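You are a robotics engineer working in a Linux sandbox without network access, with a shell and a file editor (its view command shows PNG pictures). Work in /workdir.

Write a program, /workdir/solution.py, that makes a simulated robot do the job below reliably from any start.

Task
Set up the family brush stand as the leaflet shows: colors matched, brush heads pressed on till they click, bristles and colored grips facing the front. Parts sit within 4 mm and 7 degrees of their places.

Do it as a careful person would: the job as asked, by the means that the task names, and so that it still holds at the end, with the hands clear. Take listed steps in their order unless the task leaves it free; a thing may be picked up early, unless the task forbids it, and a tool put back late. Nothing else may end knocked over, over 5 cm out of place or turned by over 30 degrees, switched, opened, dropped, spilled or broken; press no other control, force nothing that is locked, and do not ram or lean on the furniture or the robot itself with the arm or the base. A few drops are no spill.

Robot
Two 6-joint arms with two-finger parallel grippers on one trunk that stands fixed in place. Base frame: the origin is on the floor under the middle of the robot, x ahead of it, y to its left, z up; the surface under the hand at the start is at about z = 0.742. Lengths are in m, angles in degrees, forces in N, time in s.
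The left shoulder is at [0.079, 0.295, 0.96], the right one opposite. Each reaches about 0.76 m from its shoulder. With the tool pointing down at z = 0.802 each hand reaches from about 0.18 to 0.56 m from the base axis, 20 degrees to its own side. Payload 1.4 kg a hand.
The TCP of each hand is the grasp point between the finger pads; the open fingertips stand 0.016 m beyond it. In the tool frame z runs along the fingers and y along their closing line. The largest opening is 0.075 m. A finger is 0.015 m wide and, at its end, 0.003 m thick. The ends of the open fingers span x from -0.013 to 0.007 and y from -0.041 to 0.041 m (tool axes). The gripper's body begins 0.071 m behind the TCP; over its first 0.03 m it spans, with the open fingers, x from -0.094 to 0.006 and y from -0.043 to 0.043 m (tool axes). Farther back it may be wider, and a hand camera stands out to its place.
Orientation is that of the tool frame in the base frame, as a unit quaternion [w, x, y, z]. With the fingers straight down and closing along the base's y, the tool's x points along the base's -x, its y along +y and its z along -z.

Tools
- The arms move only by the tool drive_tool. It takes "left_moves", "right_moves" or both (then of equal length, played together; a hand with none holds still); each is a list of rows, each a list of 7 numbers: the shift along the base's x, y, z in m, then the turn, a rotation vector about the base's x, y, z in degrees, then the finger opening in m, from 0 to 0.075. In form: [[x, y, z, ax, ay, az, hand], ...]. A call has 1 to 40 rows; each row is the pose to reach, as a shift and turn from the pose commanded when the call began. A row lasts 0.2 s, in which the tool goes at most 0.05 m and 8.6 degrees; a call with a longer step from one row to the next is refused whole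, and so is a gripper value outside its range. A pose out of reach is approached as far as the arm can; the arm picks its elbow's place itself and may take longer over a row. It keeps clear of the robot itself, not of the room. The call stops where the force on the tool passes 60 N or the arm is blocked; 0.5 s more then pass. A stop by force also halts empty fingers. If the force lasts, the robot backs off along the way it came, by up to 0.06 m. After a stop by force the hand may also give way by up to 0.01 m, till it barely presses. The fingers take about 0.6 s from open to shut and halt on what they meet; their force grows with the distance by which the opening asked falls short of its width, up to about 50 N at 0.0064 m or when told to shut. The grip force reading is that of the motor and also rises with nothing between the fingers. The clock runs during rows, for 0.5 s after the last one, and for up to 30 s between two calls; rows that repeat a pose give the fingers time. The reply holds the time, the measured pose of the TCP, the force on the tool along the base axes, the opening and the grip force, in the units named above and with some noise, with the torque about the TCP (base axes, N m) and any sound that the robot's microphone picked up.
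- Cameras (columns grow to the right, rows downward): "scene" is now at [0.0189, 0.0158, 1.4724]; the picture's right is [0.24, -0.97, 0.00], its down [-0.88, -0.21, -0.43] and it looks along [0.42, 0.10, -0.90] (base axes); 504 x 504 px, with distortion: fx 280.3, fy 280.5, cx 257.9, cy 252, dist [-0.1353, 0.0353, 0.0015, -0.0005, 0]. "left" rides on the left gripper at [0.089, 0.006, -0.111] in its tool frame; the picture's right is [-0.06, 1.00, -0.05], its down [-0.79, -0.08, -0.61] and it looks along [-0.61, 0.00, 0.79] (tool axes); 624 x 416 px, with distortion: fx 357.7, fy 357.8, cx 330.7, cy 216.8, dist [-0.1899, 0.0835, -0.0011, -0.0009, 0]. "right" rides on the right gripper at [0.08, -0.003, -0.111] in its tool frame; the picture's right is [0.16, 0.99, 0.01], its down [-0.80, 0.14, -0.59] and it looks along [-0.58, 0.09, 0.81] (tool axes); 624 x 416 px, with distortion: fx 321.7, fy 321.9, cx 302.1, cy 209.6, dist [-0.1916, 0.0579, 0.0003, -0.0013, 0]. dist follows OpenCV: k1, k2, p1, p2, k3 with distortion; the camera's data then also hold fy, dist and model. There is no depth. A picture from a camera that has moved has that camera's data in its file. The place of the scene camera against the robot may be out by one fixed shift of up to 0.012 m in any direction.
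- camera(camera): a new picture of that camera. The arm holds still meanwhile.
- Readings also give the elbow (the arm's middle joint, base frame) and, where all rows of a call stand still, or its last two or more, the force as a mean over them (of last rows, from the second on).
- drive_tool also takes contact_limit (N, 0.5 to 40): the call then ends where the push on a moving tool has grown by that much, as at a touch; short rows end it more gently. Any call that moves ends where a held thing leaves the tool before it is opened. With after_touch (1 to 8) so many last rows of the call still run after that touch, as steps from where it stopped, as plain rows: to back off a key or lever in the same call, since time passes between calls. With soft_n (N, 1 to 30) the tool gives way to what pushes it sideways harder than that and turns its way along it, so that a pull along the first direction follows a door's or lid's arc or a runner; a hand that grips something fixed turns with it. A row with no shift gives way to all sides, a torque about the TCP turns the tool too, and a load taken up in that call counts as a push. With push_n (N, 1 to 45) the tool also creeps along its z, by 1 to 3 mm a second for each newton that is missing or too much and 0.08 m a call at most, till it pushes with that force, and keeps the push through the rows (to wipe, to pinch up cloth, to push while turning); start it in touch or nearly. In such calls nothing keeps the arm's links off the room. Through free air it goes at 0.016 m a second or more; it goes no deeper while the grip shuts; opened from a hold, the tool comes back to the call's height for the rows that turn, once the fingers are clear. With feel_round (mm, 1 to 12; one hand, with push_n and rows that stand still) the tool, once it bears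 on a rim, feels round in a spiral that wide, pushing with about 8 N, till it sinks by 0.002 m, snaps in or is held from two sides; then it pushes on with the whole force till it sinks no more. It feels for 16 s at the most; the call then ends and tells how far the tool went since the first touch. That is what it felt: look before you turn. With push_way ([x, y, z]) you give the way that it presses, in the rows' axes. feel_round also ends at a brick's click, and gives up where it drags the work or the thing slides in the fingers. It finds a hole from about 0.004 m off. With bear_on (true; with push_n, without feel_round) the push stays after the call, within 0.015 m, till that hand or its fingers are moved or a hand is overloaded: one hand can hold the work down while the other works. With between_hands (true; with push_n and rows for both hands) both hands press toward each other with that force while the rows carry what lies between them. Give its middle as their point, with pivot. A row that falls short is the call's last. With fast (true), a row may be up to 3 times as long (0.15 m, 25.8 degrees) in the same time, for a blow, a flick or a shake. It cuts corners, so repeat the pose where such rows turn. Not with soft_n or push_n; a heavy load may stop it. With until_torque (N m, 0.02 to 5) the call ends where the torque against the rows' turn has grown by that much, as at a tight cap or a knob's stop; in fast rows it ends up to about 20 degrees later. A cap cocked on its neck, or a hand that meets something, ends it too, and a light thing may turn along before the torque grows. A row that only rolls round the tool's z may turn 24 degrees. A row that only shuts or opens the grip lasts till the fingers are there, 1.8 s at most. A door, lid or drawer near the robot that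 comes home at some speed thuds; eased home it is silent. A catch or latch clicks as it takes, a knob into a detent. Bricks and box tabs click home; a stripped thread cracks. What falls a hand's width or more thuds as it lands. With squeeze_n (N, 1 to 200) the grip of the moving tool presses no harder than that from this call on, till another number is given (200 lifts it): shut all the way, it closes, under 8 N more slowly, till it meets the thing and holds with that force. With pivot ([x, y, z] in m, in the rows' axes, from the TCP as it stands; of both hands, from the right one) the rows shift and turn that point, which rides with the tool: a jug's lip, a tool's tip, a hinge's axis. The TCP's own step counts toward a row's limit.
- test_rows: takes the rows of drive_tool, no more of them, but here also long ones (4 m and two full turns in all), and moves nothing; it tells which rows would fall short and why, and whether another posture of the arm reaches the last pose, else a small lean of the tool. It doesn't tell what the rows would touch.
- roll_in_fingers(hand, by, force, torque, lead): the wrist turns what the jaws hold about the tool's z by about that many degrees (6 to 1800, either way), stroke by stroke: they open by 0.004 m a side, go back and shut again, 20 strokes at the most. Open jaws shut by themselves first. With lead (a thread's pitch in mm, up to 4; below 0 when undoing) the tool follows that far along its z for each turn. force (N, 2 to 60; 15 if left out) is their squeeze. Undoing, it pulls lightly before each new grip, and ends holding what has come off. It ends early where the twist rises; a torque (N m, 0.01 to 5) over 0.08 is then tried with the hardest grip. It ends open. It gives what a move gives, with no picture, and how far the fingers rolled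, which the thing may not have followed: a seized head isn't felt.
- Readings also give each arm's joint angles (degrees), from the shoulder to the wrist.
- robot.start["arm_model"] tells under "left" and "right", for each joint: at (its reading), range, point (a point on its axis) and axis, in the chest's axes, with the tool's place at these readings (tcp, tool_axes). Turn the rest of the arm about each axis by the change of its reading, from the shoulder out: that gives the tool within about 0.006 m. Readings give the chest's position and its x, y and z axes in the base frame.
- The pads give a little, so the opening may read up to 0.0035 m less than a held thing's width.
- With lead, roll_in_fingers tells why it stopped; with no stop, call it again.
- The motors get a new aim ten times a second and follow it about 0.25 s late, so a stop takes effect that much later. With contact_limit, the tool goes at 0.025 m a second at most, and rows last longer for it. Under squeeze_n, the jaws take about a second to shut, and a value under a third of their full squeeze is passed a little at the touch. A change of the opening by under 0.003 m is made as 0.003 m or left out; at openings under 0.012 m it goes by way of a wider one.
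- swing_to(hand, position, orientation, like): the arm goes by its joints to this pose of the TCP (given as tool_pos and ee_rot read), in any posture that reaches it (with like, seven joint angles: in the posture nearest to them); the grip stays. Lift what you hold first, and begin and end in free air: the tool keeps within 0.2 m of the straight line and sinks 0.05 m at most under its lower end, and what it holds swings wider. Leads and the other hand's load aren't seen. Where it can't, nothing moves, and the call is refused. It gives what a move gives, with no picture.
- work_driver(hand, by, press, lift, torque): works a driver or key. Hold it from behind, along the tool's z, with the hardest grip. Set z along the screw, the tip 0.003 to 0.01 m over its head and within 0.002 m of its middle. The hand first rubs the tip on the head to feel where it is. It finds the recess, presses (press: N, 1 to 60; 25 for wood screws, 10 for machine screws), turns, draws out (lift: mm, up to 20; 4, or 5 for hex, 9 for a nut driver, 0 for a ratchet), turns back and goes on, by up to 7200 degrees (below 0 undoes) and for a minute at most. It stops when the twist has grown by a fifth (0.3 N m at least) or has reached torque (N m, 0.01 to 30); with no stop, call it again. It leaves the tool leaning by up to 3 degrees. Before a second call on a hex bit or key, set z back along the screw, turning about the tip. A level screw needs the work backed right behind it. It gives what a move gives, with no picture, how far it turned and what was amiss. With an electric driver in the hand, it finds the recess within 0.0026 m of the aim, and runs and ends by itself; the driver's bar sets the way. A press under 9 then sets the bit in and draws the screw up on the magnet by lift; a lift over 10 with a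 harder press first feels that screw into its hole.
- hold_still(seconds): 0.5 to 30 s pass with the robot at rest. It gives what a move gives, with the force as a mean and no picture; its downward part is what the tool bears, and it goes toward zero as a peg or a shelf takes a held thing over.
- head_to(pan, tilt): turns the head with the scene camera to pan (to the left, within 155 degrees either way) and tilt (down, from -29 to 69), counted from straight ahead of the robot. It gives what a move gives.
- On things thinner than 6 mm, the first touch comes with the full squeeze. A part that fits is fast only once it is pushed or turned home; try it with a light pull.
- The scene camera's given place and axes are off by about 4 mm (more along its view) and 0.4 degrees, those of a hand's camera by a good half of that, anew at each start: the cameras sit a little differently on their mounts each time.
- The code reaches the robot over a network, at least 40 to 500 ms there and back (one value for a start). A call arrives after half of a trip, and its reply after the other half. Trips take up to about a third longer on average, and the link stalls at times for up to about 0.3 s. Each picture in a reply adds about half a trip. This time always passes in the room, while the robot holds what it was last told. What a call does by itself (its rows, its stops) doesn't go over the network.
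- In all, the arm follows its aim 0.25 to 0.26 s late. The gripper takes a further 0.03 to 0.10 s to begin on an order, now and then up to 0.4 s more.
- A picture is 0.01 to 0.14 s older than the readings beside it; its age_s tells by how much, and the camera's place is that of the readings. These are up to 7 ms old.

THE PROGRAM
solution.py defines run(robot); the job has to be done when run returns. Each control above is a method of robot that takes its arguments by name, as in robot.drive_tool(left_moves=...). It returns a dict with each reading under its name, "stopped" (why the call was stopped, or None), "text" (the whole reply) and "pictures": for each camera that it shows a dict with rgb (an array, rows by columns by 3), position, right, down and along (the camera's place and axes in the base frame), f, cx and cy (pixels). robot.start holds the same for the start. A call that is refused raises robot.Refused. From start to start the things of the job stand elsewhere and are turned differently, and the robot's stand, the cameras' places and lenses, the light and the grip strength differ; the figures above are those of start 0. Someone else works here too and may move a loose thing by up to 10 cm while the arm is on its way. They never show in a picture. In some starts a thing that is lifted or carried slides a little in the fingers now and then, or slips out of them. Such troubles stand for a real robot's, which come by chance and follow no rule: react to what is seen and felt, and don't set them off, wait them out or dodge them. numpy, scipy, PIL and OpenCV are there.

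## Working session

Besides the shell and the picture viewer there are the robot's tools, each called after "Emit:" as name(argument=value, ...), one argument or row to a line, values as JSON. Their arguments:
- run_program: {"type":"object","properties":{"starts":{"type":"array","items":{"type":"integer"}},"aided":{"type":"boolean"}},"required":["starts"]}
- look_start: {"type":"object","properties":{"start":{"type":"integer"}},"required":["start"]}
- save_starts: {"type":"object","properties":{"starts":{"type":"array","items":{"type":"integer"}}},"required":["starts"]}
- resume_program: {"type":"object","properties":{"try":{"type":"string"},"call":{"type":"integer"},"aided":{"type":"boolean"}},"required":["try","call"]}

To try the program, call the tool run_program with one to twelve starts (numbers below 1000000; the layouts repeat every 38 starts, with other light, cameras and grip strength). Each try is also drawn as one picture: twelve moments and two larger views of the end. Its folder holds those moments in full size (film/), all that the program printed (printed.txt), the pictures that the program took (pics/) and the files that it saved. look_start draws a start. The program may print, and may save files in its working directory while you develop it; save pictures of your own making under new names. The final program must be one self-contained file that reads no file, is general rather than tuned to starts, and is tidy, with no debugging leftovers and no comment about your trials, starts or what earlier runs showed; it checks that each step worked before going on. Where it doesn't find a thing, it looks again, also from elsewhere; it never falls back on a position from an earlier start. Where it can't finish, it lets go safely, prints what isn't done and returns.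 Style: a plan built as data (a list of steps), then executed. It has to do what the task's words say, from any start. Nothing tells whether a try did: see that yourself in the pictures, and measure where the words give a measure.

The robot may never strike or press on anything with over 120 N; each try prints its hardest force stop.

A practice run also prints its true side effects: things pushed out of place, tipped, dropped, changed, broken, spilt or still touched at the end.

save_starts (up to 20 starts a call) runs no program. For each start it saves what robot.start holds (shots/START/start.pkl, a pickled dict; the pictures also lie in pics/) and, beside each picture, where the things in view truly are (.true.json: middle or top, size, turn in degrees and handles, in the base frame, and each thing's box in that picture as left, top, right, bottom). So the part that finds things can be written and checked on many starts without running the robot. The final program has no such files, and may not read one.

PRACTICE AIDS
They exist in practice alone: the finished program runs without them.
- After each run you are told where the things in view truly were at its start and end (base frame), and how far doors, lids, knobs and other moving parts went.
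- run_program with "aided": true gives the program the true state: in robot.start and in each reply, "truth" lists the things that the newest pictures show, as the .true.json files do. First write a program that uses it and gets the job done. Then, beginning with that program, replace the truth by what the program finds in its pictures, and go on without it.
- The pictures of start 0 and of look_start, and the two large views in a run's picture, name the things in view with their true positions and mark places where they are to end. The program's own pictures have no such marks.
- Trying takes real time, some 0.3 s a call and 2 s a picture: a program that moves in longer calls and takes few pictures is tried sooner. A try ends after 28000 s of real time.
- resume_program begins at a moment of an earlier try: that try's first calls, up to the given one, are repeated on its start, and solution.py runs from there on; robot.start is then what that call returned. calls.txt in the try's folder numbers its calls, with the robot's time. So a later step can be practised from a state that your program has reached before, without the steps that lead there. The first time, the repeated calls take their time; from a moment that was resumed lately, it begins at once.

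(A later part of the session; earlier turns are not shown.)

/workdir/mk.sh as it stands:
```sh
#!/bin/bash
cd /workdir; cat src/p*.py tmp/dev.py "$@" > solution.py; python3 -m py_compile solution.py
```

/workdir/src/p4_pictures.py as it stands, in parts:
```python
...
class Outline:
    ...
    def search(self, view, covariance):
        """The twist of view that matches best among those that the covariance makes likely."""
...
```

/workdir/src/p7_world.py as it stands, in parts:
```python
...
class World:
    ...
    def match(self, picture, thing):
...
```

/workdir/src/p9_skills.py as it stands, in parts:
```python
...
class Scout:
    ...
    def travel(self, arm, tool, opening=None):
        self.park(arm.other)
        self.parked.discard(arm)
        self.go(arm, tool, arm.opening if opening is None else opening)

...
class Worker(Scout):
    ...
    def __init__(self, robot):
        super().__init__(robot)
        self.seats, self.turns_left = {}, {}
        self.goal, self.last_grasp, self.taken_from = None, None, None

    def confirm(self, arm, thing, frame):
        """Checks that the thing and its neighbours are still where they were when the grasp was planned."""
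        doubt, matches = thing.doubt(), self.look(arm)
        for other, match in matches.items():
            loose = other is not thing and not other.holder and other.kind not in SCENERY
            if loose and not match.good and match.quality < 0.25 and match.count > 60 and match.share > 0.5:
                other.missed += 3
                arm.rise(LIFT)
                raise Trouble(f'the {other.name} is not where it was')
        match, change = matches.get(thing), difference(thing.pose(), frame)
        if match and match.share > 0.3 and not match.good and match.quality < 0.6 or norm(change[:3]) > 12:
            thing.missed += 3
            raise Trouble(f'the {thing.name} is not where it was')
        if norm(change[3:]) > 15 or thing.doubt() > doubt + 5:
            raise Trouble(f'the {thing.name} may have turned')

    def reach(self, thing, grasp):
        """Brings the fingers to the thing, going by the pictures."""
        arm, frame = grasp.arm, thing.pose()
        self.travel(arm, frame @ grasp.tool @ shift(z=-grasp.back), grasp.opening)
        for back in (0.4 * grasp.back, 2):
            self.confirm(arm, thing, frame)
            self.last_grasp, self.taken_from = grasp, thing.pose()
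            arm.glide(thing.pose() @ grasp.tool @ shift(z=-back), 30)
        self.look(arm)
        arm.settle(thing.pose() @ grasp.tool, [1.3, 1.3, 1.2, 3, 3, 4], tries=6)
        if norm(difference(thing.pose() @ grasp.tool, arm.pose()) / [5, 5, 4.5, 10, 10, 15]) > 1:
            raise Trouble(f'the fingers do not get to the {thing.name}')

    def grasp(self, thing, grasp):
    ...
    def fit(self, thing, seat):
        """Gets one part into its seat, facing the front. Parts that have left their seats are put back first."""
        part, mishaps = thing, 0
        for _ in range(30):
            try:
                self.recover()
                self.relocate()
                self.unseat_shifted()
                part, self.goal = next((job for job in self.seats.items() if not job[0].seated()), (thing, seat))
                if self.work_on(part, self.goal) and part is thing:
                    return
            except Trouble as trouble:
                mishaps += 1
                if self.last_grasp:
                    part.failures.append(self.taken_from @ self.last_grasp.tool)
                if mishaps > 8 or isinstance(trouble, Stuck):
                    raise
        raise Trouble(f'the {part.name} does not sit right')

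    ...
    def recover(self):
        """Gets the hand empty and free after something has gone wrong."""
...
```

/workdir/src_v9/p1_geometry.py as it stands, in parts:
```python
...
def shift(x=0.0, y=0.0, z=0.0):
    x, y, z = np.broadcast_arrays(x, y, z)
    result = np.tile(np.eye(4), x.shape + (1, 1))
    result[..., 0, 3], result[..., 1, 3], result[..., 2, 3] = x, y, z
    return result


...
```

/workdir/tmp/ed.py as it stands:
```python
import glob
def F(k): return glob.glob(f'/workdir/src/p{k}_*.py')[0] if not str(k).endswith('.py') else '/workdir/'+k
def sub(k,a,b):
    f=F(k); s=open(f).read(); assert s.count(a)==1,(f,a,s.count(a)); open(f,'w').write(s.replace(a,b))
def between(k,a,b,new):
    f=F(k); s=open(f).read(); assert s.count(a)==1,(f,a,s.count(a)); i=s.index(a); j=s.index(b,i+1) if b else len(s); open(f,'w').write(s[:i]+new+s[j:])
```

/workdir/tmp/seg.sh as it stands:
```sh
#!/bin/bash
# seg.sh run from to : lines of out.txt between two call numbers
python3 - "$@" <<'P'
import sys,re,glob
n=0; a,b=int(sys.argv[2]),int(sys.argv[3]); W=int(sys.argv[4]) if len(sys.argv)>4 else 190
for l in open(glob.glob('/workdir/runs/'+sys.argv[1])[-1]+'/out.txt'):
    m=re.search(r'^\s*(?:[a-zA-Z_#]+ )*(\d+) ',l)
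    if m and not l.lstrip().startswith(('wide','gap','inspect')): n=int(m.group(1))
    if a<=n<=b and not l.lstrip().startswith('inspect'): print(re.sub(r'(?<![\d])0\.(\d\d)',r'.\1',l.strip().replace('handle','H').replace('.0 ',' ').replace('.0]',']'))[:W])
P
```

```bash
cd /workdir && tmp/seg.sh '054_*t66' 130 290 190 | cut -c1-190; tmp/seg.sh '054_*t78' 84 100 160
```

```text
132 l saucer(162,.82,1.12,3) cup(167,.88,1.11,2) [0.8 1.5 0.9 0] [1 1.7 1.3 0] est[0.4 -0.5 0.6 -0.5 0.6 0.4] true[1 0 0.3 99] tilt 1,0
136 l cup(187,.77,1.19,2) saucer(89,.80,1.00,2) [0.4 1.8 2 0] [1 1.6 1.3 0] est[-0.4 0.1 0.7 -0.2 -0.3 0.5] true[0 0 0.3 100] tilt 0,0
DONE 136 287s cup est[-0.2 -0.1 0 0.1 0 75.5] true[0 0 0.3 175] tilt 0,0
grasp 136 pink H right pitch 80 z 97 q [59 74 50.6 -22.6 134.4 10.5] doubt 0.8
140 r pinkH!(201,.51,.59,2) [0.8 2.4 1.1 -2.4]
TROUBLE 140 the pink H is not where it was ['work_on', 'advance', 'grasp', 'grasp', 'reach', 'reach', 'confirm']
144 l pinkH(228,.91,1.53,1) [0.9 2.3 1.1 -2.5]
grasp 144 pink H right pitch 80 z 97 q [59 73.9 50.4 -22.3 134.8 10.7] doubt 0.8
147 r pinkH!(196,.55,.55,2) [0.9 2.3 1.2 -2.5]
TROUBLE 147 the pink H is not where it was ['work_on', 'advance', 'grasp', 'grasp', 'reach', 'reach', 'confirm']
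150 l pinkH(272,.86,1.01,2) [0.9 2.3 1.2 -2.7]
grasp 150 pink H right pitch 80 z 97 q [59.1 74 50.1 -22 135.1 10.8] doubt 0.8
153 r pinkH!(205,.53,.56,6) [0.9 2.3 1.1 -2.7]
TROUBLE 153 the pink H is not where it was ['work_on', 'advance', 'grasp', 'grasp', 'reach', 'reach', 'confirm']
156 r pinkH(189,.83,1.26,2) [1 2.3 1.2 -2.7]
grasp 156 pink H right pitch 80 z 97 q [59 74.2 49.9 -22.1 135.1 10.7] doubt 0.8
159 r pinkH(224,.79,.77,3) [1.1 2.3 1.2 -2.7]
161 r pinkH(224,.62,.56,1) [1.1 2.2 1.2 -2.7]
163 r pinkH!(249,.56,.58,1) [1.1 2.2 1.2 -2.7]
170 r pinkH(184,.77,.63,7) [1.7 1.9 0.6 -3.2]
gap 27 in hand [0.2 0.2 1.7 -1 -1 0.7]
172 r pinkH(186,.55,.51,5) [1 2.2 0.1 -4.1]
insert 172 pink H ending 0,0
174 r pinkH(187,.60,.63,16) [2.1 0.7 2.7 -3.7] [0.5 1 1.1 0.2] est[1.5 -9.4 44.5 -0.3 1.2 -0.9] true[1.6 -8.3 42 3] tilt 3,0
176 r pinkH(187,.68,.69,14) [1.7 1.3 2.4 -3.2] [0.5 1 1.1 0.2] est[-1.7 -3.6 18.2 -0.2 1 -0.4] true[-1.4 -3.3 16 3] tilt 3,0
183 r pinkH(187,.72,.72,10) [2 -0.5 2.5 -3.7] [0.5 1 1.1 0.2] est[-1.2 0.5 21.8 0.5 0.2 0.1] true[-2.4 1.7 20 4] tilt 3,0
191 r pinkH(186,.80,.71,6) [2.2 -0.5 2.4 -3.6] [0.4 1 1.2 0.2] est[-0.8 0.5 21.2 0.4 0.1 0.2] true[-2.4 1.7 19 4] tilt 3,0
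BLOCKED 197 pink H 17.3 for 10
199 r pinkH(188,.82,.72,5) [2.1 -0.2 2.9 -3.5] [0.5 1 1.1 0.2] est[1.8 -2.2 16.2 -0.2 0.3 -0.7] true[0.6 -0.3 14 3] tilt 2,0
207 r pinkH(187,.84,.73,4) [2.1 0.2 2.3 -3.5] [0.4 1 1.2 0.2] est[-0.3 0.7 20.1 0.8 0.4 0.3] true[-1.4 0.7 18 4] tilt 3,0
216 r pinkH(188,.84,.69,2) [1.6 -0.6 2 -3.4] [0.4 1 1.2 0.2] est[-1.2 1.1 20.3 0.9 0.7 0.4] true[-1.4 1.7 19 4] tilt 3,0
BLOCKED 225 pink H 17.2 for 10
227 r pinkH(189,.83,.74,3) [2.1 1.1 2.7 -3.6] [0.4 1 1.2 0.2] est[1 -2.1 16.5 -0.4 0.8 -0.8] true[0.6 -1.3 14 3] tilt 2,0
236 r pinkH(188,.81,.73,2) [2.4 -0.4 1.9 -3.3] [0.4 1 1.2 0.2] est[-0.6 1 19.2 0.7 0.2 0.5] true[-2.4 1.7 18 4] tilt 3,0
243 r pinkH(189,.83,.74,1) [1.7 0 2.3 -3.3] [0.4 1 1.2 0.2] est[-0.1 2.9 21.1 1 -0 0.5] true[-1.4 2.7 19 4] tilt 3,0
BLOCKED 252 pink H 17.3 for 10
254 r pinkH(188,.86,.74,2) [1.9 -0.7 2.5 -4.2] [0.4 0.9 1.2 0.2] est[0.3 -4.9 15.8 -0.4 -0.1 -0.4] true[-1.4 -2.3 14 4] tilt 1,0
263 r pinkH(189,.84,.72,1) [2.1 1.3 2.3 -3.9] [0.4 0.9 1.2 0.2] est[-1.1 -0.4 21.1 0.7 0.3 -0.1] true[-2.4 -1.3 19 4] tilt 3,0
265 r pinkH(188,.84,.73,1) [1.8 1.5 2.4 -4.1] [0.4 0.9 1.2 0.2] est[-0.4 -1 21.2 0.7 0.3 -0.2] true[-1.4 -2.3 19 4] tilt 3,0
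275 r pinkH(189,.81,.74,1) [1.8 0.5 2.2 -4.1] [0.4 0.9 1.2 0.2] est[1.1 -3.3 8 0.5 -0.1 -0.2] true[-0.4 -3.3 6 4] tilt 2,0
277 r pinkH(185,.88,.72,1) [1.3 1.9 2.3 -4.4] [0.4 1 1.2 0.2] est[0.9 -2.9 1.6 -0.1 0.4 -0.6] true[0.6 -3.3 0 4] tilt 2,0
281 r pinkH(188,.77,.70,4) [2.5 1.1 2.4 -4.5] [0.4 0.9 1.2 0.2] est[1.9 -2 1.3 -1 -0.1 -0.7] true[-0.4 -0.3 0 4] tilt 0,0
284 l pinkH(312,.86,1.48,5) [1.2 1.1 1.1 -0.7]
DONE 284 646s pink H est[-0.1 -0.5 -0 -0.1 -0 3.1] true[-0.4 -0.3 0 4] tilt 0,0
grasp 284 blue H left pitch 55 z 102 q [-8 28.7 117.2 -19.9 81.3 -7] doubt 0.4
287 l blueH(292,.80,1.17,3) [1 3.9 1.1 0.1]
289 l blueH(300,.85,1.01,12) [1 3.8 1.1 0.2]
84 l stand(458,.87,1.30,0) floss(78,.88,1.69,1) [6.6 -3.5 6 -0.4] [7.1 -3.3 5.1 -0] est[-0.2 0.5 0.8 0.2 0.4 -0.3] true[0.4 0.6 0 180] tilt 0,0
DONE 84 158s floss est[0.2 0.3 0 0 0 -0.4] true[0.4 0.6 0 180] tilt 0,0
grasp 84 saucer left pitch 30 z 23 q [67.1 63.4 58 29.3 96 12] doubt 8.7
87 l bluering!(78,.06,.01,0) saucer(275,.74,1.31,12) [3.3 -4.8 4.7 0]
TROUBLE 88 the blue ring is not where it was ['work_on', 'advance', 'grasp', 'grasp', 'reach', 'reach', 'confirm']
91 l bluering!(78,.01,-.00,1) [78.6 -12.7 5.2 0]
93 l bluering!(58,.17,.10,8) [78.6 -12.9 5.3 0]
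wide saucer 1.62,1->1.91 [-0 0.8 -0.3 -0.7 -0.2 0.1]
95 l bluering!(56,.34,.16,4) [78.6 -12.8 5.3 0]
98 r  [78.6 -12.8 5.2 0]
found 98 blue ring 2.25 [302.9 -125.6 749.1] [2.9 -4.6 5.2 0]
100 r bluering(32,.97,1.29,3) [3.3 -4.7 5.1 0]
```

```bash
cd /workdir && grep -n "failures" src/*.py | cut -c1-170; for a in "73 560 590" "74 30 60" "78 308 335" "80 730 760"; do set -- $a; echo "== $1"; tmp/seg.sh "054_*t$1" $2 $3 150 | cut -c1-150; done; grep -n "def joint_margin" -A8 src/p1_geometry.py; grep -n "^LOWEST\|^HIGHEST" src/*.py
```

```text
src/p5_filter.py:62:        self.votes, self.readings, self.failures = np.zeros(len(ROUND)), 0, []
src/p8_planning.py:177:        for failure in thing.failures:
src/p9_skills.py:528:                    part.failures.append(self.taken_from @ self.last_grasp.tool)
== 73
561 l greenH(57,.61,1.22,0) head(114,.80,.78,1) [7.7 2.3 5.2 -0.6] [7.3 2 4.1 0.7] est[0.6 0.1 0.4 0.2 -0.4 0.3] true[-0.1 -0.5 -1 2] tilt 0,0
DONE 561 1190s head est[0 0 0 0 -0 0.3] true[-0.1 -0.5 -1 2] tilt 0,0
565 r head(138,.87,1.21,6) [7.9 1.4 3.8 0.6]
567 r head(124,.90,1.33,1) [8 1.4 3.6 -0.8]
grasp 567 head right pitch 45 z 21 q [25.7 55.3 80.4 22.1 126.9 50.3] doubt 0.9
570 r head(147,.89,1.05,2) [8.1 1.5 3.7 -0.8]
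572 r head(164,.82,.83,0) [8 1.5 3.7 -0.8]
574 r head(177,.86,.51,0) [8 1.4 3.8 -0.8]
577 r head(101,.86,.44,1) [6.4 0.8 3.5 1.2]
gap 13.2 in hand [0.3 0.3 0.8 -1.3 2.2 0.3]
579 r head(101,.87,.61,0) [6 1.2 3.6 1.2]
insert 579 head ending 0,0
TROUBLE 579 the place is out of reach ['work_on', 'advance', 'insert', 'insert', 'hover', 'travel', 'go', 'trace']
stand_on 580 head [515 -95 741.8]
582 r head(101,.88,.57,0) [5.6 1 4 0.9] [7.3 2.1 4.1 -0.1] est[1.7 -216.3 -134.9 -0 0.1 -61.2] true[3.3 -215.3 -135 -62] tilt 2,0
584 r head(102,.87,.40,1) [5.9 0.7 3.6 0.9] [7.2 2.1 4.1 -0.1] est[1.1 -216.7 -161.3 -0.1 -0 -61.2] true[2.3 -215.3 -161 -62] tilt 2,0
587 r head(102,.87,.44,0) [5.8 1.2 3.5 1] [7.2 2.1 4.1 -0.2] est[1.2 -215.5 -164.3 -0.3 -0.6 -61.1] true[2.3 -214.3 -164 -62] tilt 2,0
589 r head(102,.88,.40,0) [5.9 1.3 3.6 0.9] [7.2 2.1 4.1 -0.2] est[1.4 -215.4 -166.2 -0.3 -0.7 -61.2] true[2.3 -214.3 -166 -62] tilt 2,0
== 74
31 r
SURVEY 31 leaflet0- stand6[-4 2.7 0.3 0.1] tray6[-1.2 0.8 0.4 0] tray5[-6.3 1.8 0.4 1.1] cup6[-5.8 2 0.3 0] floss4[-7.9 3.5 0.3 0.4] saucer5[-1.9 1.3 
grasp 31 floss left pitch 25 z 39 q [-16.1 32.6 109.1 18.1 108.7 46.8] doubt 0.5
35 l floss(108,.82,1.10,0) [-7.9 3.7 0.4 0.4]
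37 l floss(122,.78,1.29,1) [-8 3.6 0.4 0.4]
39 l floss(132,.85,1.33,3) [-8 3.5 0.4 0.4]
42 l floss(74,.76,1.22,2) [-8.3 1.9 0.4 0.3]
gap 17.7 in hand [0.1 0.6 -0.2 -0.4 0.3 0.2]
44 l floss(69,.61,1.54,1) [-8 1.9 0.9 0.3]
insert 44 floss ending 180,0
wide floss 2.11,1->2.46 [-0.8 -1.6 -2.9 4 -0.5 -0.7]
46 l stand(696,.90,1.44,13) floss(72,.85,1.61,3) [-4.3 2.7 0 0.5] [-3.6 2.2 0.5 0.1] est[1.7 0.5 41.2 -3.7 -5.4 0.4] true[0.2 1.5 41 180] tilt 2,0
TROUBLE 46 the place is out of reach ['work_on', 'advance', 'insert', 'insert', 'bring', 'glide', 'line', 'trace']
stand_on 47 floss [500 145 745.5]
49 l stand(372,.71,1.10,3) floss(74,.76,1.44,3) [-6.6 2.2 0.6 -0.1] [-3.7 2.3 0.5 0.1] est[-70.1 79.3 8.6 0.1 1.1 31.9] true[-66.8 79.5 5 -148] tilt 8
51 l stand(361,.75,1.14,1) floss(71,.79,1.13,1) [-6.1 2.1 0.2 -0.1] [-3.7 2.3 0.6 0.1] est[-68.3 82.2 -18.3 0.1 0.3 32.8] true[-65.8 82.5 -21 -147] ti
53 l stand(341,.77,1.24,2) floss(75,.81,1.15,3) [-6.7 1.8 0.6 -0.2] [-3.7 2.4 0.6 0.1] est[-68.9 84 -21.5 0.4 0.3 32.7] true[-65.8 84.5 -24 -147] tilt
55 l stand(341,.75,1.23,4) floss(71,.76,1.15,3) [-6.1 2.3 0.2 -0.3] [-3.7 2.3 0.6 0] est[-68.4 83.6 -21.9 0.4 0.5 32.7] true[-65.8 83.5 -24 -147] tilt
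57 l stand(342,.76,1.23,0) floss(73,.75,1.14,0) [-6 2.4 0.3 -0.3] [-3.8 2.3 0.6 0] est[-68.4 83.7 -21.8 0.6 0.8 32.6] true[-65.8 83.5 -24 -147] tilt 7
BLOCKED 57 floss 2.3 for -0.5
== 78
310 r bluering!(32,.41,1.34,1) greenring(79,.92,1.31,1) [2.8 -6 5.1 0]
wide blue ring 1.77,1->2.07 [-0.8 -0.2 0.3 -0.1 0.7 -0.2]
312 r greenring(92,.96,1.35,0) [2.7 -6.1 5.1 0]
314 r greenring(100,.89,1.24,0) [2.8 -6.1 5.1 0]
322 r greenring(69,.99,1.34,0) [3.4 -5.6 5 0]
gap 17.6 in hand [-0.5 0.3 1 -1 -1.1 -0.7]
324 r greenring(70,.83,1.48,1) [3.1 -6.5 5.5 0]
insert 324 green ring ending -90,0
TROUBLE 324 the place is out of reach ['work_on', 'advance', 'insert', 'insert', 'hover', 'travel', 'go', 'trace']
stand_on 325 green ring [380 -80 745.1]
327 r greenring(71,.82,1.38,0) [4 -4.4 5.2 0] [5.9 -4.1 5.2 -0.8] est[-116 -248.3 -130.1 -0.1 0.3 -61.6] true[-114 -248 -130 134] tilt 1,0
329 r greenring(71,.82,1.19,0) [4.2 -4.9 5.7 0] [5.9 -4.1 5.2 -0.8] est[-115.8 -247.7 -157.1 0.2 0.3 -61.8] true[-114 -247 -158 134] tilt 1,0
331 r greenring(71,.76,1.02,2) [5.2 -4.8 5 0] [6 -4.2 5.2 -0.8] est[-116.9 -248.5 -160.8 0.3 0.5 -62.4] true[-116 -248 -161 134] tilt 1,0
333 r greenring(71,.75,1.09,0) [4.7 -5 5 0] [6 -4.3 5.2 -0.8] est[-116.3 -247.7 -162.4 0.5 0.5 -62.4] true[-115 -247 -162 134] tilt 1,0
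== 80
732 r head(111,.90,1.79,3) [-3.5 0.9 7.1 0.6]
734 r head(109,.98,1.78,1) [-3.4 0.8 7.4 0.9]
grasp 734 head left pitch 50 z 21 q [42.8 67.7 58.7 7.1 60.2 -32] doubt 0.9
738 l head(155,.88,.89,2) [-3.6 0.8 7.1 0.9]
740 l head(173,.94,.55,2) [-3.6 0.7 6.9 0.9]
742 l head(183,.90,.39,2) [-3.7 0.6 6.9 0.9]
745 l head(108,.84,.48,3) [-2.6 1 6.7 1.9]
gap 13.7 in hand [-0.9 -0.2 0.5 2.2 -1.9 0.3]
747 l head(114,.96,.60,1) [-3.4 0.2 6.8 1.8]
insert 747 head ending 0,0
TROUBLE 747 the place is out of reach ['work_on', 'advance', 'insert', 'insert', 'hover', 'travel', 'go', 'trace']
stand_on 748 head [485 -170 748.2]
750 l head(115,.92,.74,1) [-2.5 -0 6.6 2.4] [-3.6 2.2 7.7 -0.6] est[-173.1 -207.3 -136.9 0.2 0 -19.4] true[-174 -205.1 -136 -22] tilt 0,0
752 l head(112,.89,.58,1) [-2.6 -0.7 6.4 2.4] [-3.6 2.2 7.7 -0.6] est[-173.1 -207.2 -162.1 -0.1 -0.3 -19.4] true[-174 -204.1 -161 -22] tilt 0,0
195:def joint_margin(q):
196-    return np.minimum(q - LOWEST, HIGHEST - q).min(-1)
197-
198-
199-def divide(side, start, end, distance, angle):
200-    """Even steps of the joints from start to end, in none of which the tool moves or turns farther than that."""
201-    tools = links(side, np.linspace(start, end, 9))[-1]
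202-    twists = np.array([difference(after, before) for before, after in zip(tools, tools[1:])])
203-    count = int(8 * max(norm(twists[:, :3]).max() / distance, norm(twists[:, 3:]).max() / angle)) + 1
src/p1_geometry.py:137:LOWEST = np.array([-148, -88, 28, -88, 2, -118.0])
src/p1_geometry.py:138:HIGHEST = np.array([173, 118, 175, 88, 178, 118.0])
```

```bash
cd /workdir && sed -n 45,160p src/p5_filter.py
```

```text
        self.x = self.x + gain @ pull
        self.P = self.P - gain @ information @ link.T
        self.P = (self.P + self.P.T) / 2

    def tell(self, rows, errors, sigmas):
        weights = 1 / np.square(sigmas)
        self.update(rows, np.diag(weights), weights * errors)


class Thing:
    """A thing of the job. Its pose is kept against its holder: a hand, another thing, or none."""

    def __init__(self, state, kind, colour=None):
        self.state, self.kind, self.colour = state, kind, colour
        self.name, self.slots = ' '.join(filter(None, (colour, kind))), state.add(np.zeros(6))
        self.set_shape(shape(kind, colour))
        self.base, self.holder, self.known, self.seen, self.missed = None, None, False, 0, 0
        self.votes, self.readings, self.failures = np.zeros(len(ROUND)), 0, []

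    def set_shape(self, solids):
        self.solids, self.bodies = solids, [solid for solid in solids if isinstance(solid, Solid)]
        corners = np.vstack([carry(solid.at, [solid.low, solid.high]) for solid in self.bodies])
        self.radius, self.height = np.abs(corners[:, :2]).max(), corners[:, 2].max()

    def put(self, frame, sigmas):
        self.base, self.holder, self.known, self.seen, self.missed = frame, None, True, 0, 0
        self.votes, self.readings = 0 * self.votes, 0
        self.state.fade(self.slots, sigmas)

    def in_hand(self):
        return isinstance(self.holder, Arm)

    def seated(self):
        return isinstance(self.holder, Thing)

    def located(self):
        return self.known and (not self.seated() or self.holder.located())

    def pass_to(self, holder):
        """From now on the thing moves with this holder."""
        frame, rows = self.pose(), self.rows()
        if holder:
            origin = holder.pose()
            rows = both(origin).T @ (rows - lever(frame[:3, 3] - origin[:3, 3]) @ holder.rows())
            frame = inverse(origin) @ frame
        self.state.recast(self.slots, rows)
        if self.in_hand():
            self.holder.held = None
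        self.base, self.holder = frame, holder
        if self.in_hand():
            holder.held = self

    def local(self):
        return nudge(self.base, self.state.x[self.slots])

    def pose(self):
        return self.holder.pose() @ self.local() if self.holder else self.local()

    def rows(self):
        """How the pose changes with the filter's state."""
        if not self.holder:
            return self.state.pick(self.slots)
        tool = self.holder.pose()
        return (self.state.pick(self.slots, both(tool))
                + lever(tool[:3, :3] @ self.local()[:3, 3]) @ self.holder.rows())

    def place(self):
        return self.pose()[:3, 3]

    def middle(self):
        return carry(self.pose(), self.height / 2 * UP)

    def turn_row(self):
        return self.pose()[:3, 2] @ self.rows()[None, 3:]

    def doubt(self):
        """How uncertain the thing's turn about its own axis is."""
        return np.sqrt(self.state.covariance(self.turn_row())[0, 0])

    def loosen(self, sigmas):
        """Allows for a move of that size along and about its holder's axes."""
        self.state.loosen(self.slots, sigmas)

    def let_slide(self, sigmas, drop, swing):
        """Swings the thing between the pads, and allows for a slip of that size and for a drop straight down."""
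        moves, down = lever(self.local()[:3, 3] - PADS), self.holder.pose()[2, :3] * [1, 0, 1]
        spread = np.c_[moves * sigmas, np.r_[drop * down, 0, 0, 0]]
        self.state.P[np.ix_(self.slots, self.slots)] += spread @ spread.T
        self.base = nudge(self.base, swing * moves[:, 4])

    def face(self, angle, sigma):
        """Turns the thing's frame about its axis, and forgets what was known of its turn."""
        self.base = self.base @ turn(2, angle)
        axis = np.r_[0, 0, 0, 100 * self.local()[:3, 2]]
        self.state.P[np.ix_(self.slots, self.slots)] += np.outer(axis, axis)
        self.state.tell(self.turn_row(), [0], [sigma])


class Camera:
    """A camera on a hand, or the scene camera if arm is None."""

    def __init__(self, state, name, data, arm=None):
        self.state, self.name, self.arm = state, name, arm
        given, self.scope = Picture(data, self).given, data['cy'] / data['fy']
        self.mount = inverse(arm.read) @ given if arm else given
        self.floor = np.array([5e-4, 5e-4, 4e-3, 0.15, 0.15, 0.15]) * (1 if arm else 3)
        self.slots = state.add([1.8, 1.8, 2.4, 0.2, 0.2, 0.2] if arm else [8, 8, 8, 0.6, 0.6, 0.6])
        self.shake = [0.15, 0.15, 0.15, 0.04, 0.04, 0.04] if arm else [1, 1, 1, 0.1, 0.1, 0.1]
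        self.jitter, self.finger_views = state.add(self.shake), 0

    def receive(self, data):
        picture = Picture(data, self)
        self.state.fade(self.jitter, self.shake)
        if self.arm:
            self.arm.note(picture.given @ inverse(self.mount))
        else:
```

```bash
cd /workdir/tmp && cat > e.py <<'E'
from ed import *
sub('9','self.goal, self.last_grasp, self.taken_from = None, None, None','self.goal, self.attempt, self.last_grasp, self.taken_from = None, None, None, None')
sub('9','''        self.travel(arm, frame @ grasp.tool @ shift(z=-grasp.back), grasp.opening)
''','''        self.attempt = frame @ grasp.tool
        self.travel(arm, self.attempt @ shift(z=-grasp.back), grasp.opening)
''')
sub('9','''            try:
                self.recover()
''','''            self.attempt = None
            try:
                self.recover()
''')
sub('9','''                if self.last_grasp:
                    part.failures.append(self.taken_from @ self.last_grasp.tool)
''','''                if self.attempt is not None and (self.last_grasp or mishaps > 1):
                    part.failures.append(self.attempt)
''')
sub('9','not match.good and match.quality < 0.6 or','not match.good and match.quality < 0.5 or')
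E
python3 e.py && cd .. && cat src/p1_geometry.py | head -60 && cat src/p3_parts.py
```

```text
"""Sets up the family brush stand as the leaflet shows.

Lengths are in mm and angles in degrees; poses are 4 x 4 matrices in the robot's base frame.
A Kalman filter fits the outlines of the parts to the pictures. It keeps track of the parts
and calibrates the arms and cameras on the way. The job itself is the list PLAN at the end.
"""
from contextlib import suppress

import cv2
import numpy as np

RAD = np.pi / 180
UP = np.array([0.0, 0.0, 1.0])
RANDOM = np.random.default_rng(0)


class Trouble(Exception):
    """A step did not go as intended."""


class Stuck(Trouble):
    """A part could only be moved by force, so that it is no use to try again."""


# ---------------------------------------------------------------- poses

def norm(v):
    return np.linalg.norm(v, axis=-1)


def unit(v):
    return v / np.maximum(norm(v), 1e-12)[..., None]


def wrap(angle, period=360):
    return (angle + period / 2) % period - period / 2


def heading(v):
    return np.arctan2(v[..., 1], v[..., 0]) / RAD


def skew(v):
    return np.array([[0, -v[2], v[1]], [v[2], 0, -v[0]], [-v[1], v[0], 0]])


def rotation(vector):
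    return cv2.Rodrigues(np.asarray(vector, float) * RAD)[0]


def rotation_vector(matrix):
    return cv2.Rodrigues(np.ascontiguousarray(matrix[:3, :3]))[0].ravel() / RAD


def pose(place=(0, 0, 0), axes=np.eye(3)):
    result = np.eye(4)
    result[:3, :3], result[:3, 3] = axes, place
    return result



# ---------------------------------------------------------------- the parts

COLOURS = ('pink', 'blue', 'green')
DECK = 24
SOCKETS = dict(zip(COLOURS, (-112, -60, -8)))
SLOT, CIRCLE = 40, 104
TRAY_FLOOR, TRAY_RIM = 4, 3.5
HANDLE_SIDE = [(14.1, 0), (14.1, 103), (13.3, 120), (12.6, 128), (9.5, 138)]
SHOULDER, COLLAR, SHAFT_TIP = 138, 146, 168
GRIP_ANGLE, GRIP_HEIGHTS, BAND = 62.3, [38, 48, 58, 68, 78, 88, 112], 22.5
ROUND = np.arange(0, 360, 4)
SYMMETRY = {'stand': 360, 'leaflet': 360, 'tray': 180, 'floss': 180, 'head': 360, 'handle': 360}
SAUCER_FLOOR = 3.7
HOLDER = Solid([(13, -2), (17.6, -2), (17.6, 13), (13, 13)])
BRUSH = shift(z=67) @ turn(0, 90)


def shape(kind, colour):
    """The solids of a thing. Its origin is the middle of its foot, and its front faces -y."""
    if kind == 'stand':
        return [Solid([(14.7, 0), (18.3, 0), (18.3, 18), (16.7, 18), (14.7, 15)], c, at=shift(x, 0, DECK),
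                      creases=(0, 1), hidden=(3, 4)) for c, x in SOCKETS.items()] + [
            rod((0.2, 0), (0.2, 11.8), colour='grey', core=(12.3, 25.3), at=shift(SLOT, 0, DECK)),
            Solid([(28.6, 0), (32.1, 0), (32.1, 4.7), (30, 4.7), (28.6, 3.2)], at=shift(CIRCLE, 0, DECK)),
            rod((0.1, 0), (4.6, 1.9), (6.5, 6.4), (6.5, 19), (5, 22.5), (1.5, DECK), colour='white',
                core=(138.5, 38.5))]
    if kind == 'tray':
        return [Solid([(0, 0), (8.3, 0), (11, 8.8), (10, 10), (8.3, 10), (6, TRAY_FLOOR), (0, TRAY_FLOOR)], 'teal',
                      core=(89, 99))]
    if kind == 'leaflet':
        return [rod((0.5, -3), (0.5, 0), colour='white', core=(209.5, 148), at=turn(0, 63) @ shift(y=148.5))]
    if kind == 'handle':
        arc, button = np.linspace(-GRIP_ANGLE, GRIP_ANGLE, 15), carry(turn(0, 90), on_round(ROUND, 1, 0))
        return [rod(*HANDLE_SIDE, colour='white+' + colour, creases=(5,)),
                rod((4.4, SHOULDER), (4.4, COLLAR), hidden=(1,)),
                rod((1.8, COLLAR), (1.8, 165.5), (0.75, SHAFT_TIP), hidden=(1,)),
                Border(4.9 * button + [0, -14.1, 97.5], -button, colour, (0, -0.2, 0)),
                Border(on_round(arc, 13, 123.9), UP, colour, on_round(arc, 1, 0)),
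                Border(on_round(arc, 14.1, 29.7), -UP, colour, on_round(arc, 1, 0)),
                Border(on_round(ROUND, 14.1, BAND + 2.5), UP, colour, on_round(ROUND, 1, 0)),
                Border(on_round(ROUND, 14.1, BAND - 2.8), -UP, colour, on_round(ROUND, 1, 0))] + [
            Border(on_round(side * GRIP_ANGLE, [14.1, 14.1, 13.2], [32, 103, 122]),
                   on_round(side * (GRIP_ANGLE + 90), 1, 0), colour, on_round(side * GRIP_ANGLE, 1, 0))
            for side in (-1, 1)]
    if kind == 'head':
        return [rod((7, 0), (7, 24), (3.65, 36), (3, 67), colour='white'),
                rod((5, -2.7), (6.5, -0.7), (6.5, 3.2), colour='white', at=BRUSH),
                rod((6, 3.2), (6, 10), at=BRUSH, hidden=(1,))]
    if kind == 'ring':
        return [Solid([(4.9, 0), (9.2, 0), (9.2, 8.2), (5.7, 8.2)], colour, creases=(2, 3), hidden=(0,))]
    if kind == 'saucer':
        return [Solid([(0, 0), (27.7, 0), (27.9, 14), (26.35, 14), (24, 3), (0, 3)], 'grey', creases=(2, 3))]
    if kind == 'cup':
        return [Solid([(0, 0), (22.05, 0), (27.3, 79.6), (25.1, 79.6), (20, 3), (0, 3)], 'yellow')]
    return [rod((0.3, 0), (2.7, 2.4), (2.7, 43.6), (0.3, 46), colour='orange', core=(6.3, 19.3))]


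def lying(thing):
    """The pose of a part that has fallen over, against the point under its middle."""
    height, lean = {'floss': (9, 90), 'cup': (25, 86), 'head': (7, 90)}.get(thing.kind, (thing.radius, 90))
    return shift(z=height) @ turn(1, lean) @ shift(z=-thing.height / 2)


def fittings(kind):
    """The collars or pegs on the tray that brings the handles or heads."""
    places = [shift(x, 65, TRAY_FLOOR) for x in (-60, 0, 60)]
    if kind == 'handle':
        return [Solid([(14.8, 0), (17.6, 0), (17.6, 12), (14.8, 12)], at=at) for at in places]
    return [rod(*side, at=at) for at in places for side in (((6, 0), (6, 4)), ((1.8, 4), (1.8, 20)))]


# One finger in the tool frame, for a shut gripper: rows of z, back x and thickness. Its front is flat.
FINGER = np.array([(15, -4.2, 2.8), (-11.6, -28.3, 7.6), (-49, -62, 22), (-69, -70, 23)])
FINGER_FRONT, PADS = 6.9, 8 * UP


def finger_edges(gap):
    """The edges of both fingers that the hand's camera sees against the background."""
    outer = [(FINGER_FRONT, 2.83, 15), (FINGER_FRONT, 7.62, -11.6), (7.6, 17.4, -37.6)]
    inner = [(-4.2, -0.3, 15), (-28.3, 0.6, -11.6)]
    tip = [(FINGER_FRONT, 0.5, 15), (FINGER_FRONT, 2.2, 15)]
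    return [Border((np.array(points) + [0, gap / 2, 0]) * [1, side, 1], np.multiply(outward, [1, side, 1]), 'dark')
            for points, outward in ((outer, (0, 1, 0)), (inner, (0, -1, 0)), (tip, UP)) for side in (1, -1)]
```

```bash
cd /workdir && cat src/p*.py > tmp/final.py && python3 - <<'E'
import ast,collections,re
src=open('/workdir/tmp/final.py').read(); t=ast.parse(src)
words=collections.Counter(re.findall(r'[A-Za-z_]\w*',re.sub(r'""".*?"""','',src,flags=re.S)))
loads=collections.Counter()
for n in ast.walk(t):
    if isinstance(n,ast.Name) and isinstance(n.ctx,ast.Load): loads[n.id]+=1
    if isinstance(n,ast.Attribute) and isinstance(n.ctx,ast.Load): loads[n.attr]+=1
for n in ast.walk(t):
    if isinstance(n,(ast.FunctionDef,ast.ClassDef)) and not loads[n.name] and not n.name.startswith('__'): print('unused def',n.name,n.lineno)
    if isinstance(n,ast.Attribute) and isinstance(n.ctx,ast.Store) and not loads[n.attr]: print('unused attr',n.attr,n.lineno)
    if isinstance(n,(ast.Import,ast.ImportFrom)):
        for a in n.names:
            if not loads[a.asname or a.name]: print('unused import',a.name)
for n in t.body:
    if isinstance(n,ast.Assign):
        for m in ast.walk(n):
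            if isinstance(m,ast.Name) and isinstance(m.ctx,ast.Store) and not loads[m.id]: print('unused const',m.id)
for f in ast.walk(t):
    if isinstance(f,ast.FunctionDef):
        L={m.id for m in ast.walk(f) if isinstance(m,ast.Name) and isinstance(m.ctx,ast.Load)}
        S={m.id for m in ast.walk(f) if isinstance(m,ast.Name) and isinstance(m.ctx,ast.Store)}|{a.arg for a in f.args.args}
        u=S-L-{'_','self'}
        if u: print('unused local',f.name,u)
print([l for l in src.splitlines() if re.search(r'print\(|open\(|truth|pickle|imwrite',l)])
E
```

```text
unused def run 2434
unused def survey 1935
unused def assemble 2355
unused def check 2362
unused def judge_heads 2369
unused local classify {'hue'}
["                print(f'The hands may not be clear, because {trouble}.')", "            print(f'Stopped because {trouble}. Not done:', '; '.join(step[0] for step in PLAN[number:]))"]
```

```bash
cd /workdir && sed -n 1,112p src/p4_pictures.py
```

```text
# ---------------------------------------------------------------- pictures

# Hue, its leeway and the least saturation of each colour.
HUES = {'pink': (334, 31, 0.17), 'blue': (222, 22, 0.26), 'green': (110, 36, 0.3), 'yellow': (46, 14, 0.5),
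        'orange': (27, 14, 0.55), 'teal': (170, 65, 0.05)}
# Weights for the logarithms of red, green and blue, and the least sum that tells a grip from white in any light.
GRIP_TESTS = {'pink': ((0.67, -1, 0.33), 0.23), 'blue': ((-1, 0, 1), 0.13), 'green': ((-0.67, 1, -0.33), 0.2)}
FINGER_TINT = (0.11, -0.12)


def ramp(value, edge, width):
    return np.clip((value - edge) / width + 0.5, 0, 1)


def sample(image, pixels):
    flat = np.nan_to_num(pixels).astype(np.float32).reshape(-1, 2)
    padded = np.resize(flat, (len(flat) // 1000 + 1, 1000, 2))
    values = cv2.remap(image, padded, None, cv2.INTER_LINEAR)
    return values.reshape(padded.shape[0] * 1000, -1)[:len(flat)].reshape(pixels.shape[:-1] + image.shape[2:])


class Picture:
    """One picture, with its lens and the maps that the outlines are matched against."""

    def __init__(self, data, camera):
        self.camera, self.rgb = camera, np.asarray(data['rgb'], np.float32)
        self.focal, self.centre = np.array([data['f'], data['fy']]), np.array([data['cx'], data['cy']])
        self.distortion = np.array(data['dist'], float)
        self.size = np.array(self.rgb.shape[1::-1])
        u, _, v = np.linalg.svd(np.array([data['right'], data['down'], data['along']]).T)
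        self.given = pose(np.array(data['position']) * 1000, u @ v)
        self.smooth = cv2.GaussianBlur(self.rgb, (0, 0), 0.6)
        self.linear = cv2.GaussianBlur((self.rgb / 255) ** 2.2, (0, 0), 0.6)
        self.blocked = np.zeros(self.rgb.shape[:2], np.float32)
        self.hsv = hue, saturation, value = np.moveaxis(cv2.cvtColor(self.smooth / 255, cv2.COLOR_RGB2HSV), 2, 0)
        wooden = (hue > 10) & (hue < 68) & (value > 0.5) & (saturation > 0.22) & (saturation < 0.62)
        self.wood = np.percentile(np.append(saturation[wooden], 0.4), 65)
        bluish = (hue > 190) & (hue < 240) & (saturation < 0.42)
        self.cast = np.percentile(np.append(saturation[bluish], [0] * 9000), 75)
        self.maps = {}

    def project(self, points):
        """Pixels of points that are given in the camera's frame."""
        depth = np.maximum(points[..., 2], 1)
        x, y = np.clip(points[..., 0] / depth, -1.6, 1.6), np.clip(points[..., 1] / depth, -1.6, 1.6)
        k1, k2, p1, p2, k3 = self.distortion
        r = x * x + y * y
        gain = np.maximum(1 + r * (k1 + r * (k2 + r * k3)), 0.7)
        return np.stack([x * gain + 2 * p1 * x * y + p2 * (r + 2 * x * x),
                         y * gain + 2 * p2 * x * y + p1 * (r + 2 * y * y)], -1) * self.focal + self.centre

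    def shows(self, pixels):
        return ((pixels > 4) & (pixels < self.size - 5)).all(-1) & (sample(self.blocked, pixels) < 0.5)

    def paint(self, colour, blur=0):
        """How much each pixel looks like the colour, from 0 to 1."""
        if (colour, blur) not in self.maps:
            self.maps[colour, blur] = cv2.GaussianBlur(self.paint(colour), (0, 0), blur) if blur else (
                self.classify(colour) * (1 - self.blocked)).astype(np.float32)
        return self.maps[colour, blur]

    def classify(self, colour):
        if '+' in colour:
            return np.maximum(*map(self.paint, colour.split('+')))
        hue, saturation, value = self.hsv
        if colour == 'dark':
            return ramp(-value, -0.45, 0.2)
        if colour == 'white':
            bright = ramp(value, min(0.6 * np.percentile(value[self.blocked == 0], 85), 0.5), 0.2)
            return ramp(-saturation, 0.08 - self.wood, 0.12) * bright * (1 - self.paint('teal'))
        if colour == 'grey':
            red, blue = self.against_fingers()
            return ramp(red + blue / 4, -0.172, 0.07) * ramp(blue - red, 0.05, 0.1) * ramp(-value, -0.8, 0.2)
        rival = {'yellow': self.wood, 'orange': self.wood, 'blue': max(self.cast, 0.25)}.get(colour, -1)
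        return self.tinted(colour, rival + 0.08) * (ramp(-value, -0.75, 0.1) if colour == 'teal' else 1)

    def against_fingers(self):
        """How much redder and bluer each pixel is than the fingers, which tell the colour of the light."""
        ratios = np.log(self.smooth[..., ::2] + 2) - np.log(self.smooth[..., 1:2] + 2)
        fingers = np.median(ratios[self.blocked > 0], 0) if self.blocked.any() else FINGER_TINT
        return np.moveaxis(ratios - fingers, 2, 0)

    def tinted(self, colour, least=0.0):
        """Where the picture has the colour's hue, with at least that saturation."""
        (hue, saturation, value), (middle, leeway, usual) = self.hsv, HUES[colour]
        if colour == 'pink':    # warm light makes it both deeper and redder
            middle += 45 * (np.minimum(saturation, 0.6) - 0.38)
        if colour == 'orange':  # it looks yellower and paler where it is overexposed
            glare = ramp(value, 0.88, 0.1)
            middle, leeway, usual = middle + 9 * glare, leeway + 6 * glare, usual - 0.15 * glare
        return (ramp(-np.abs(wrap(hue - middle)), -leeway, leeway / 2) * ramp(value, 0.12, 0.08)
                * ramp(saturation, np.maximum(least, usual), 0.1)).astype(np.float32)

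    def grip_like(self, colour):
        """Where the picture is nearer to that colour than to white."""
        weights, least = GRIP_TESTS[colour]
        return ramp(np.log(self.smooth + 6) @ weights, least, 0.12).astype(np.float32)

    def grain(self, blur):
        """Direction and clearness of the edges, as cosine and sine of twice their angle."""
        if ('grain', blur) not in self.maps:
            if blur:
                result = cv2.GaussianBlur(self.grain(0), (0, 0), blur) * (1 + blur / 3)
            else:
                gx, gy = (cv2.Sobel(self.smooth, -1, *order) / 8 for order in ((1, 0), (0, 1)))
                xx, xy, yy = (gx * gx).sum(2), (gx * gy).sum(2), (gy * gy).sum(2)
                result = np.dstack([xx - yy, 2 * xy]) * ((1 - self.blocked) / (xx + yy + 120))[..., None]
            self.maps['grain', blur] = result
        return self.maps['grain', blur]

    def across(self, image, pixels, normals, offsets):
```

```bash
cd /workdir/tmp && cat > e.py <<'E'
from ed import *
sub('4','''        hue, saturation, value = self.hsv
        if colour == 'dark':''','''        _, saturation, value = self.hsv
        if colour == 'dark':''')
E
python3 e.py && cd .. && rm -f runs/04[89]_*/s*.pkl runs/05[0-1]_*/s*.pkl && ./mk.sh && echo built
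```

```text
built
```

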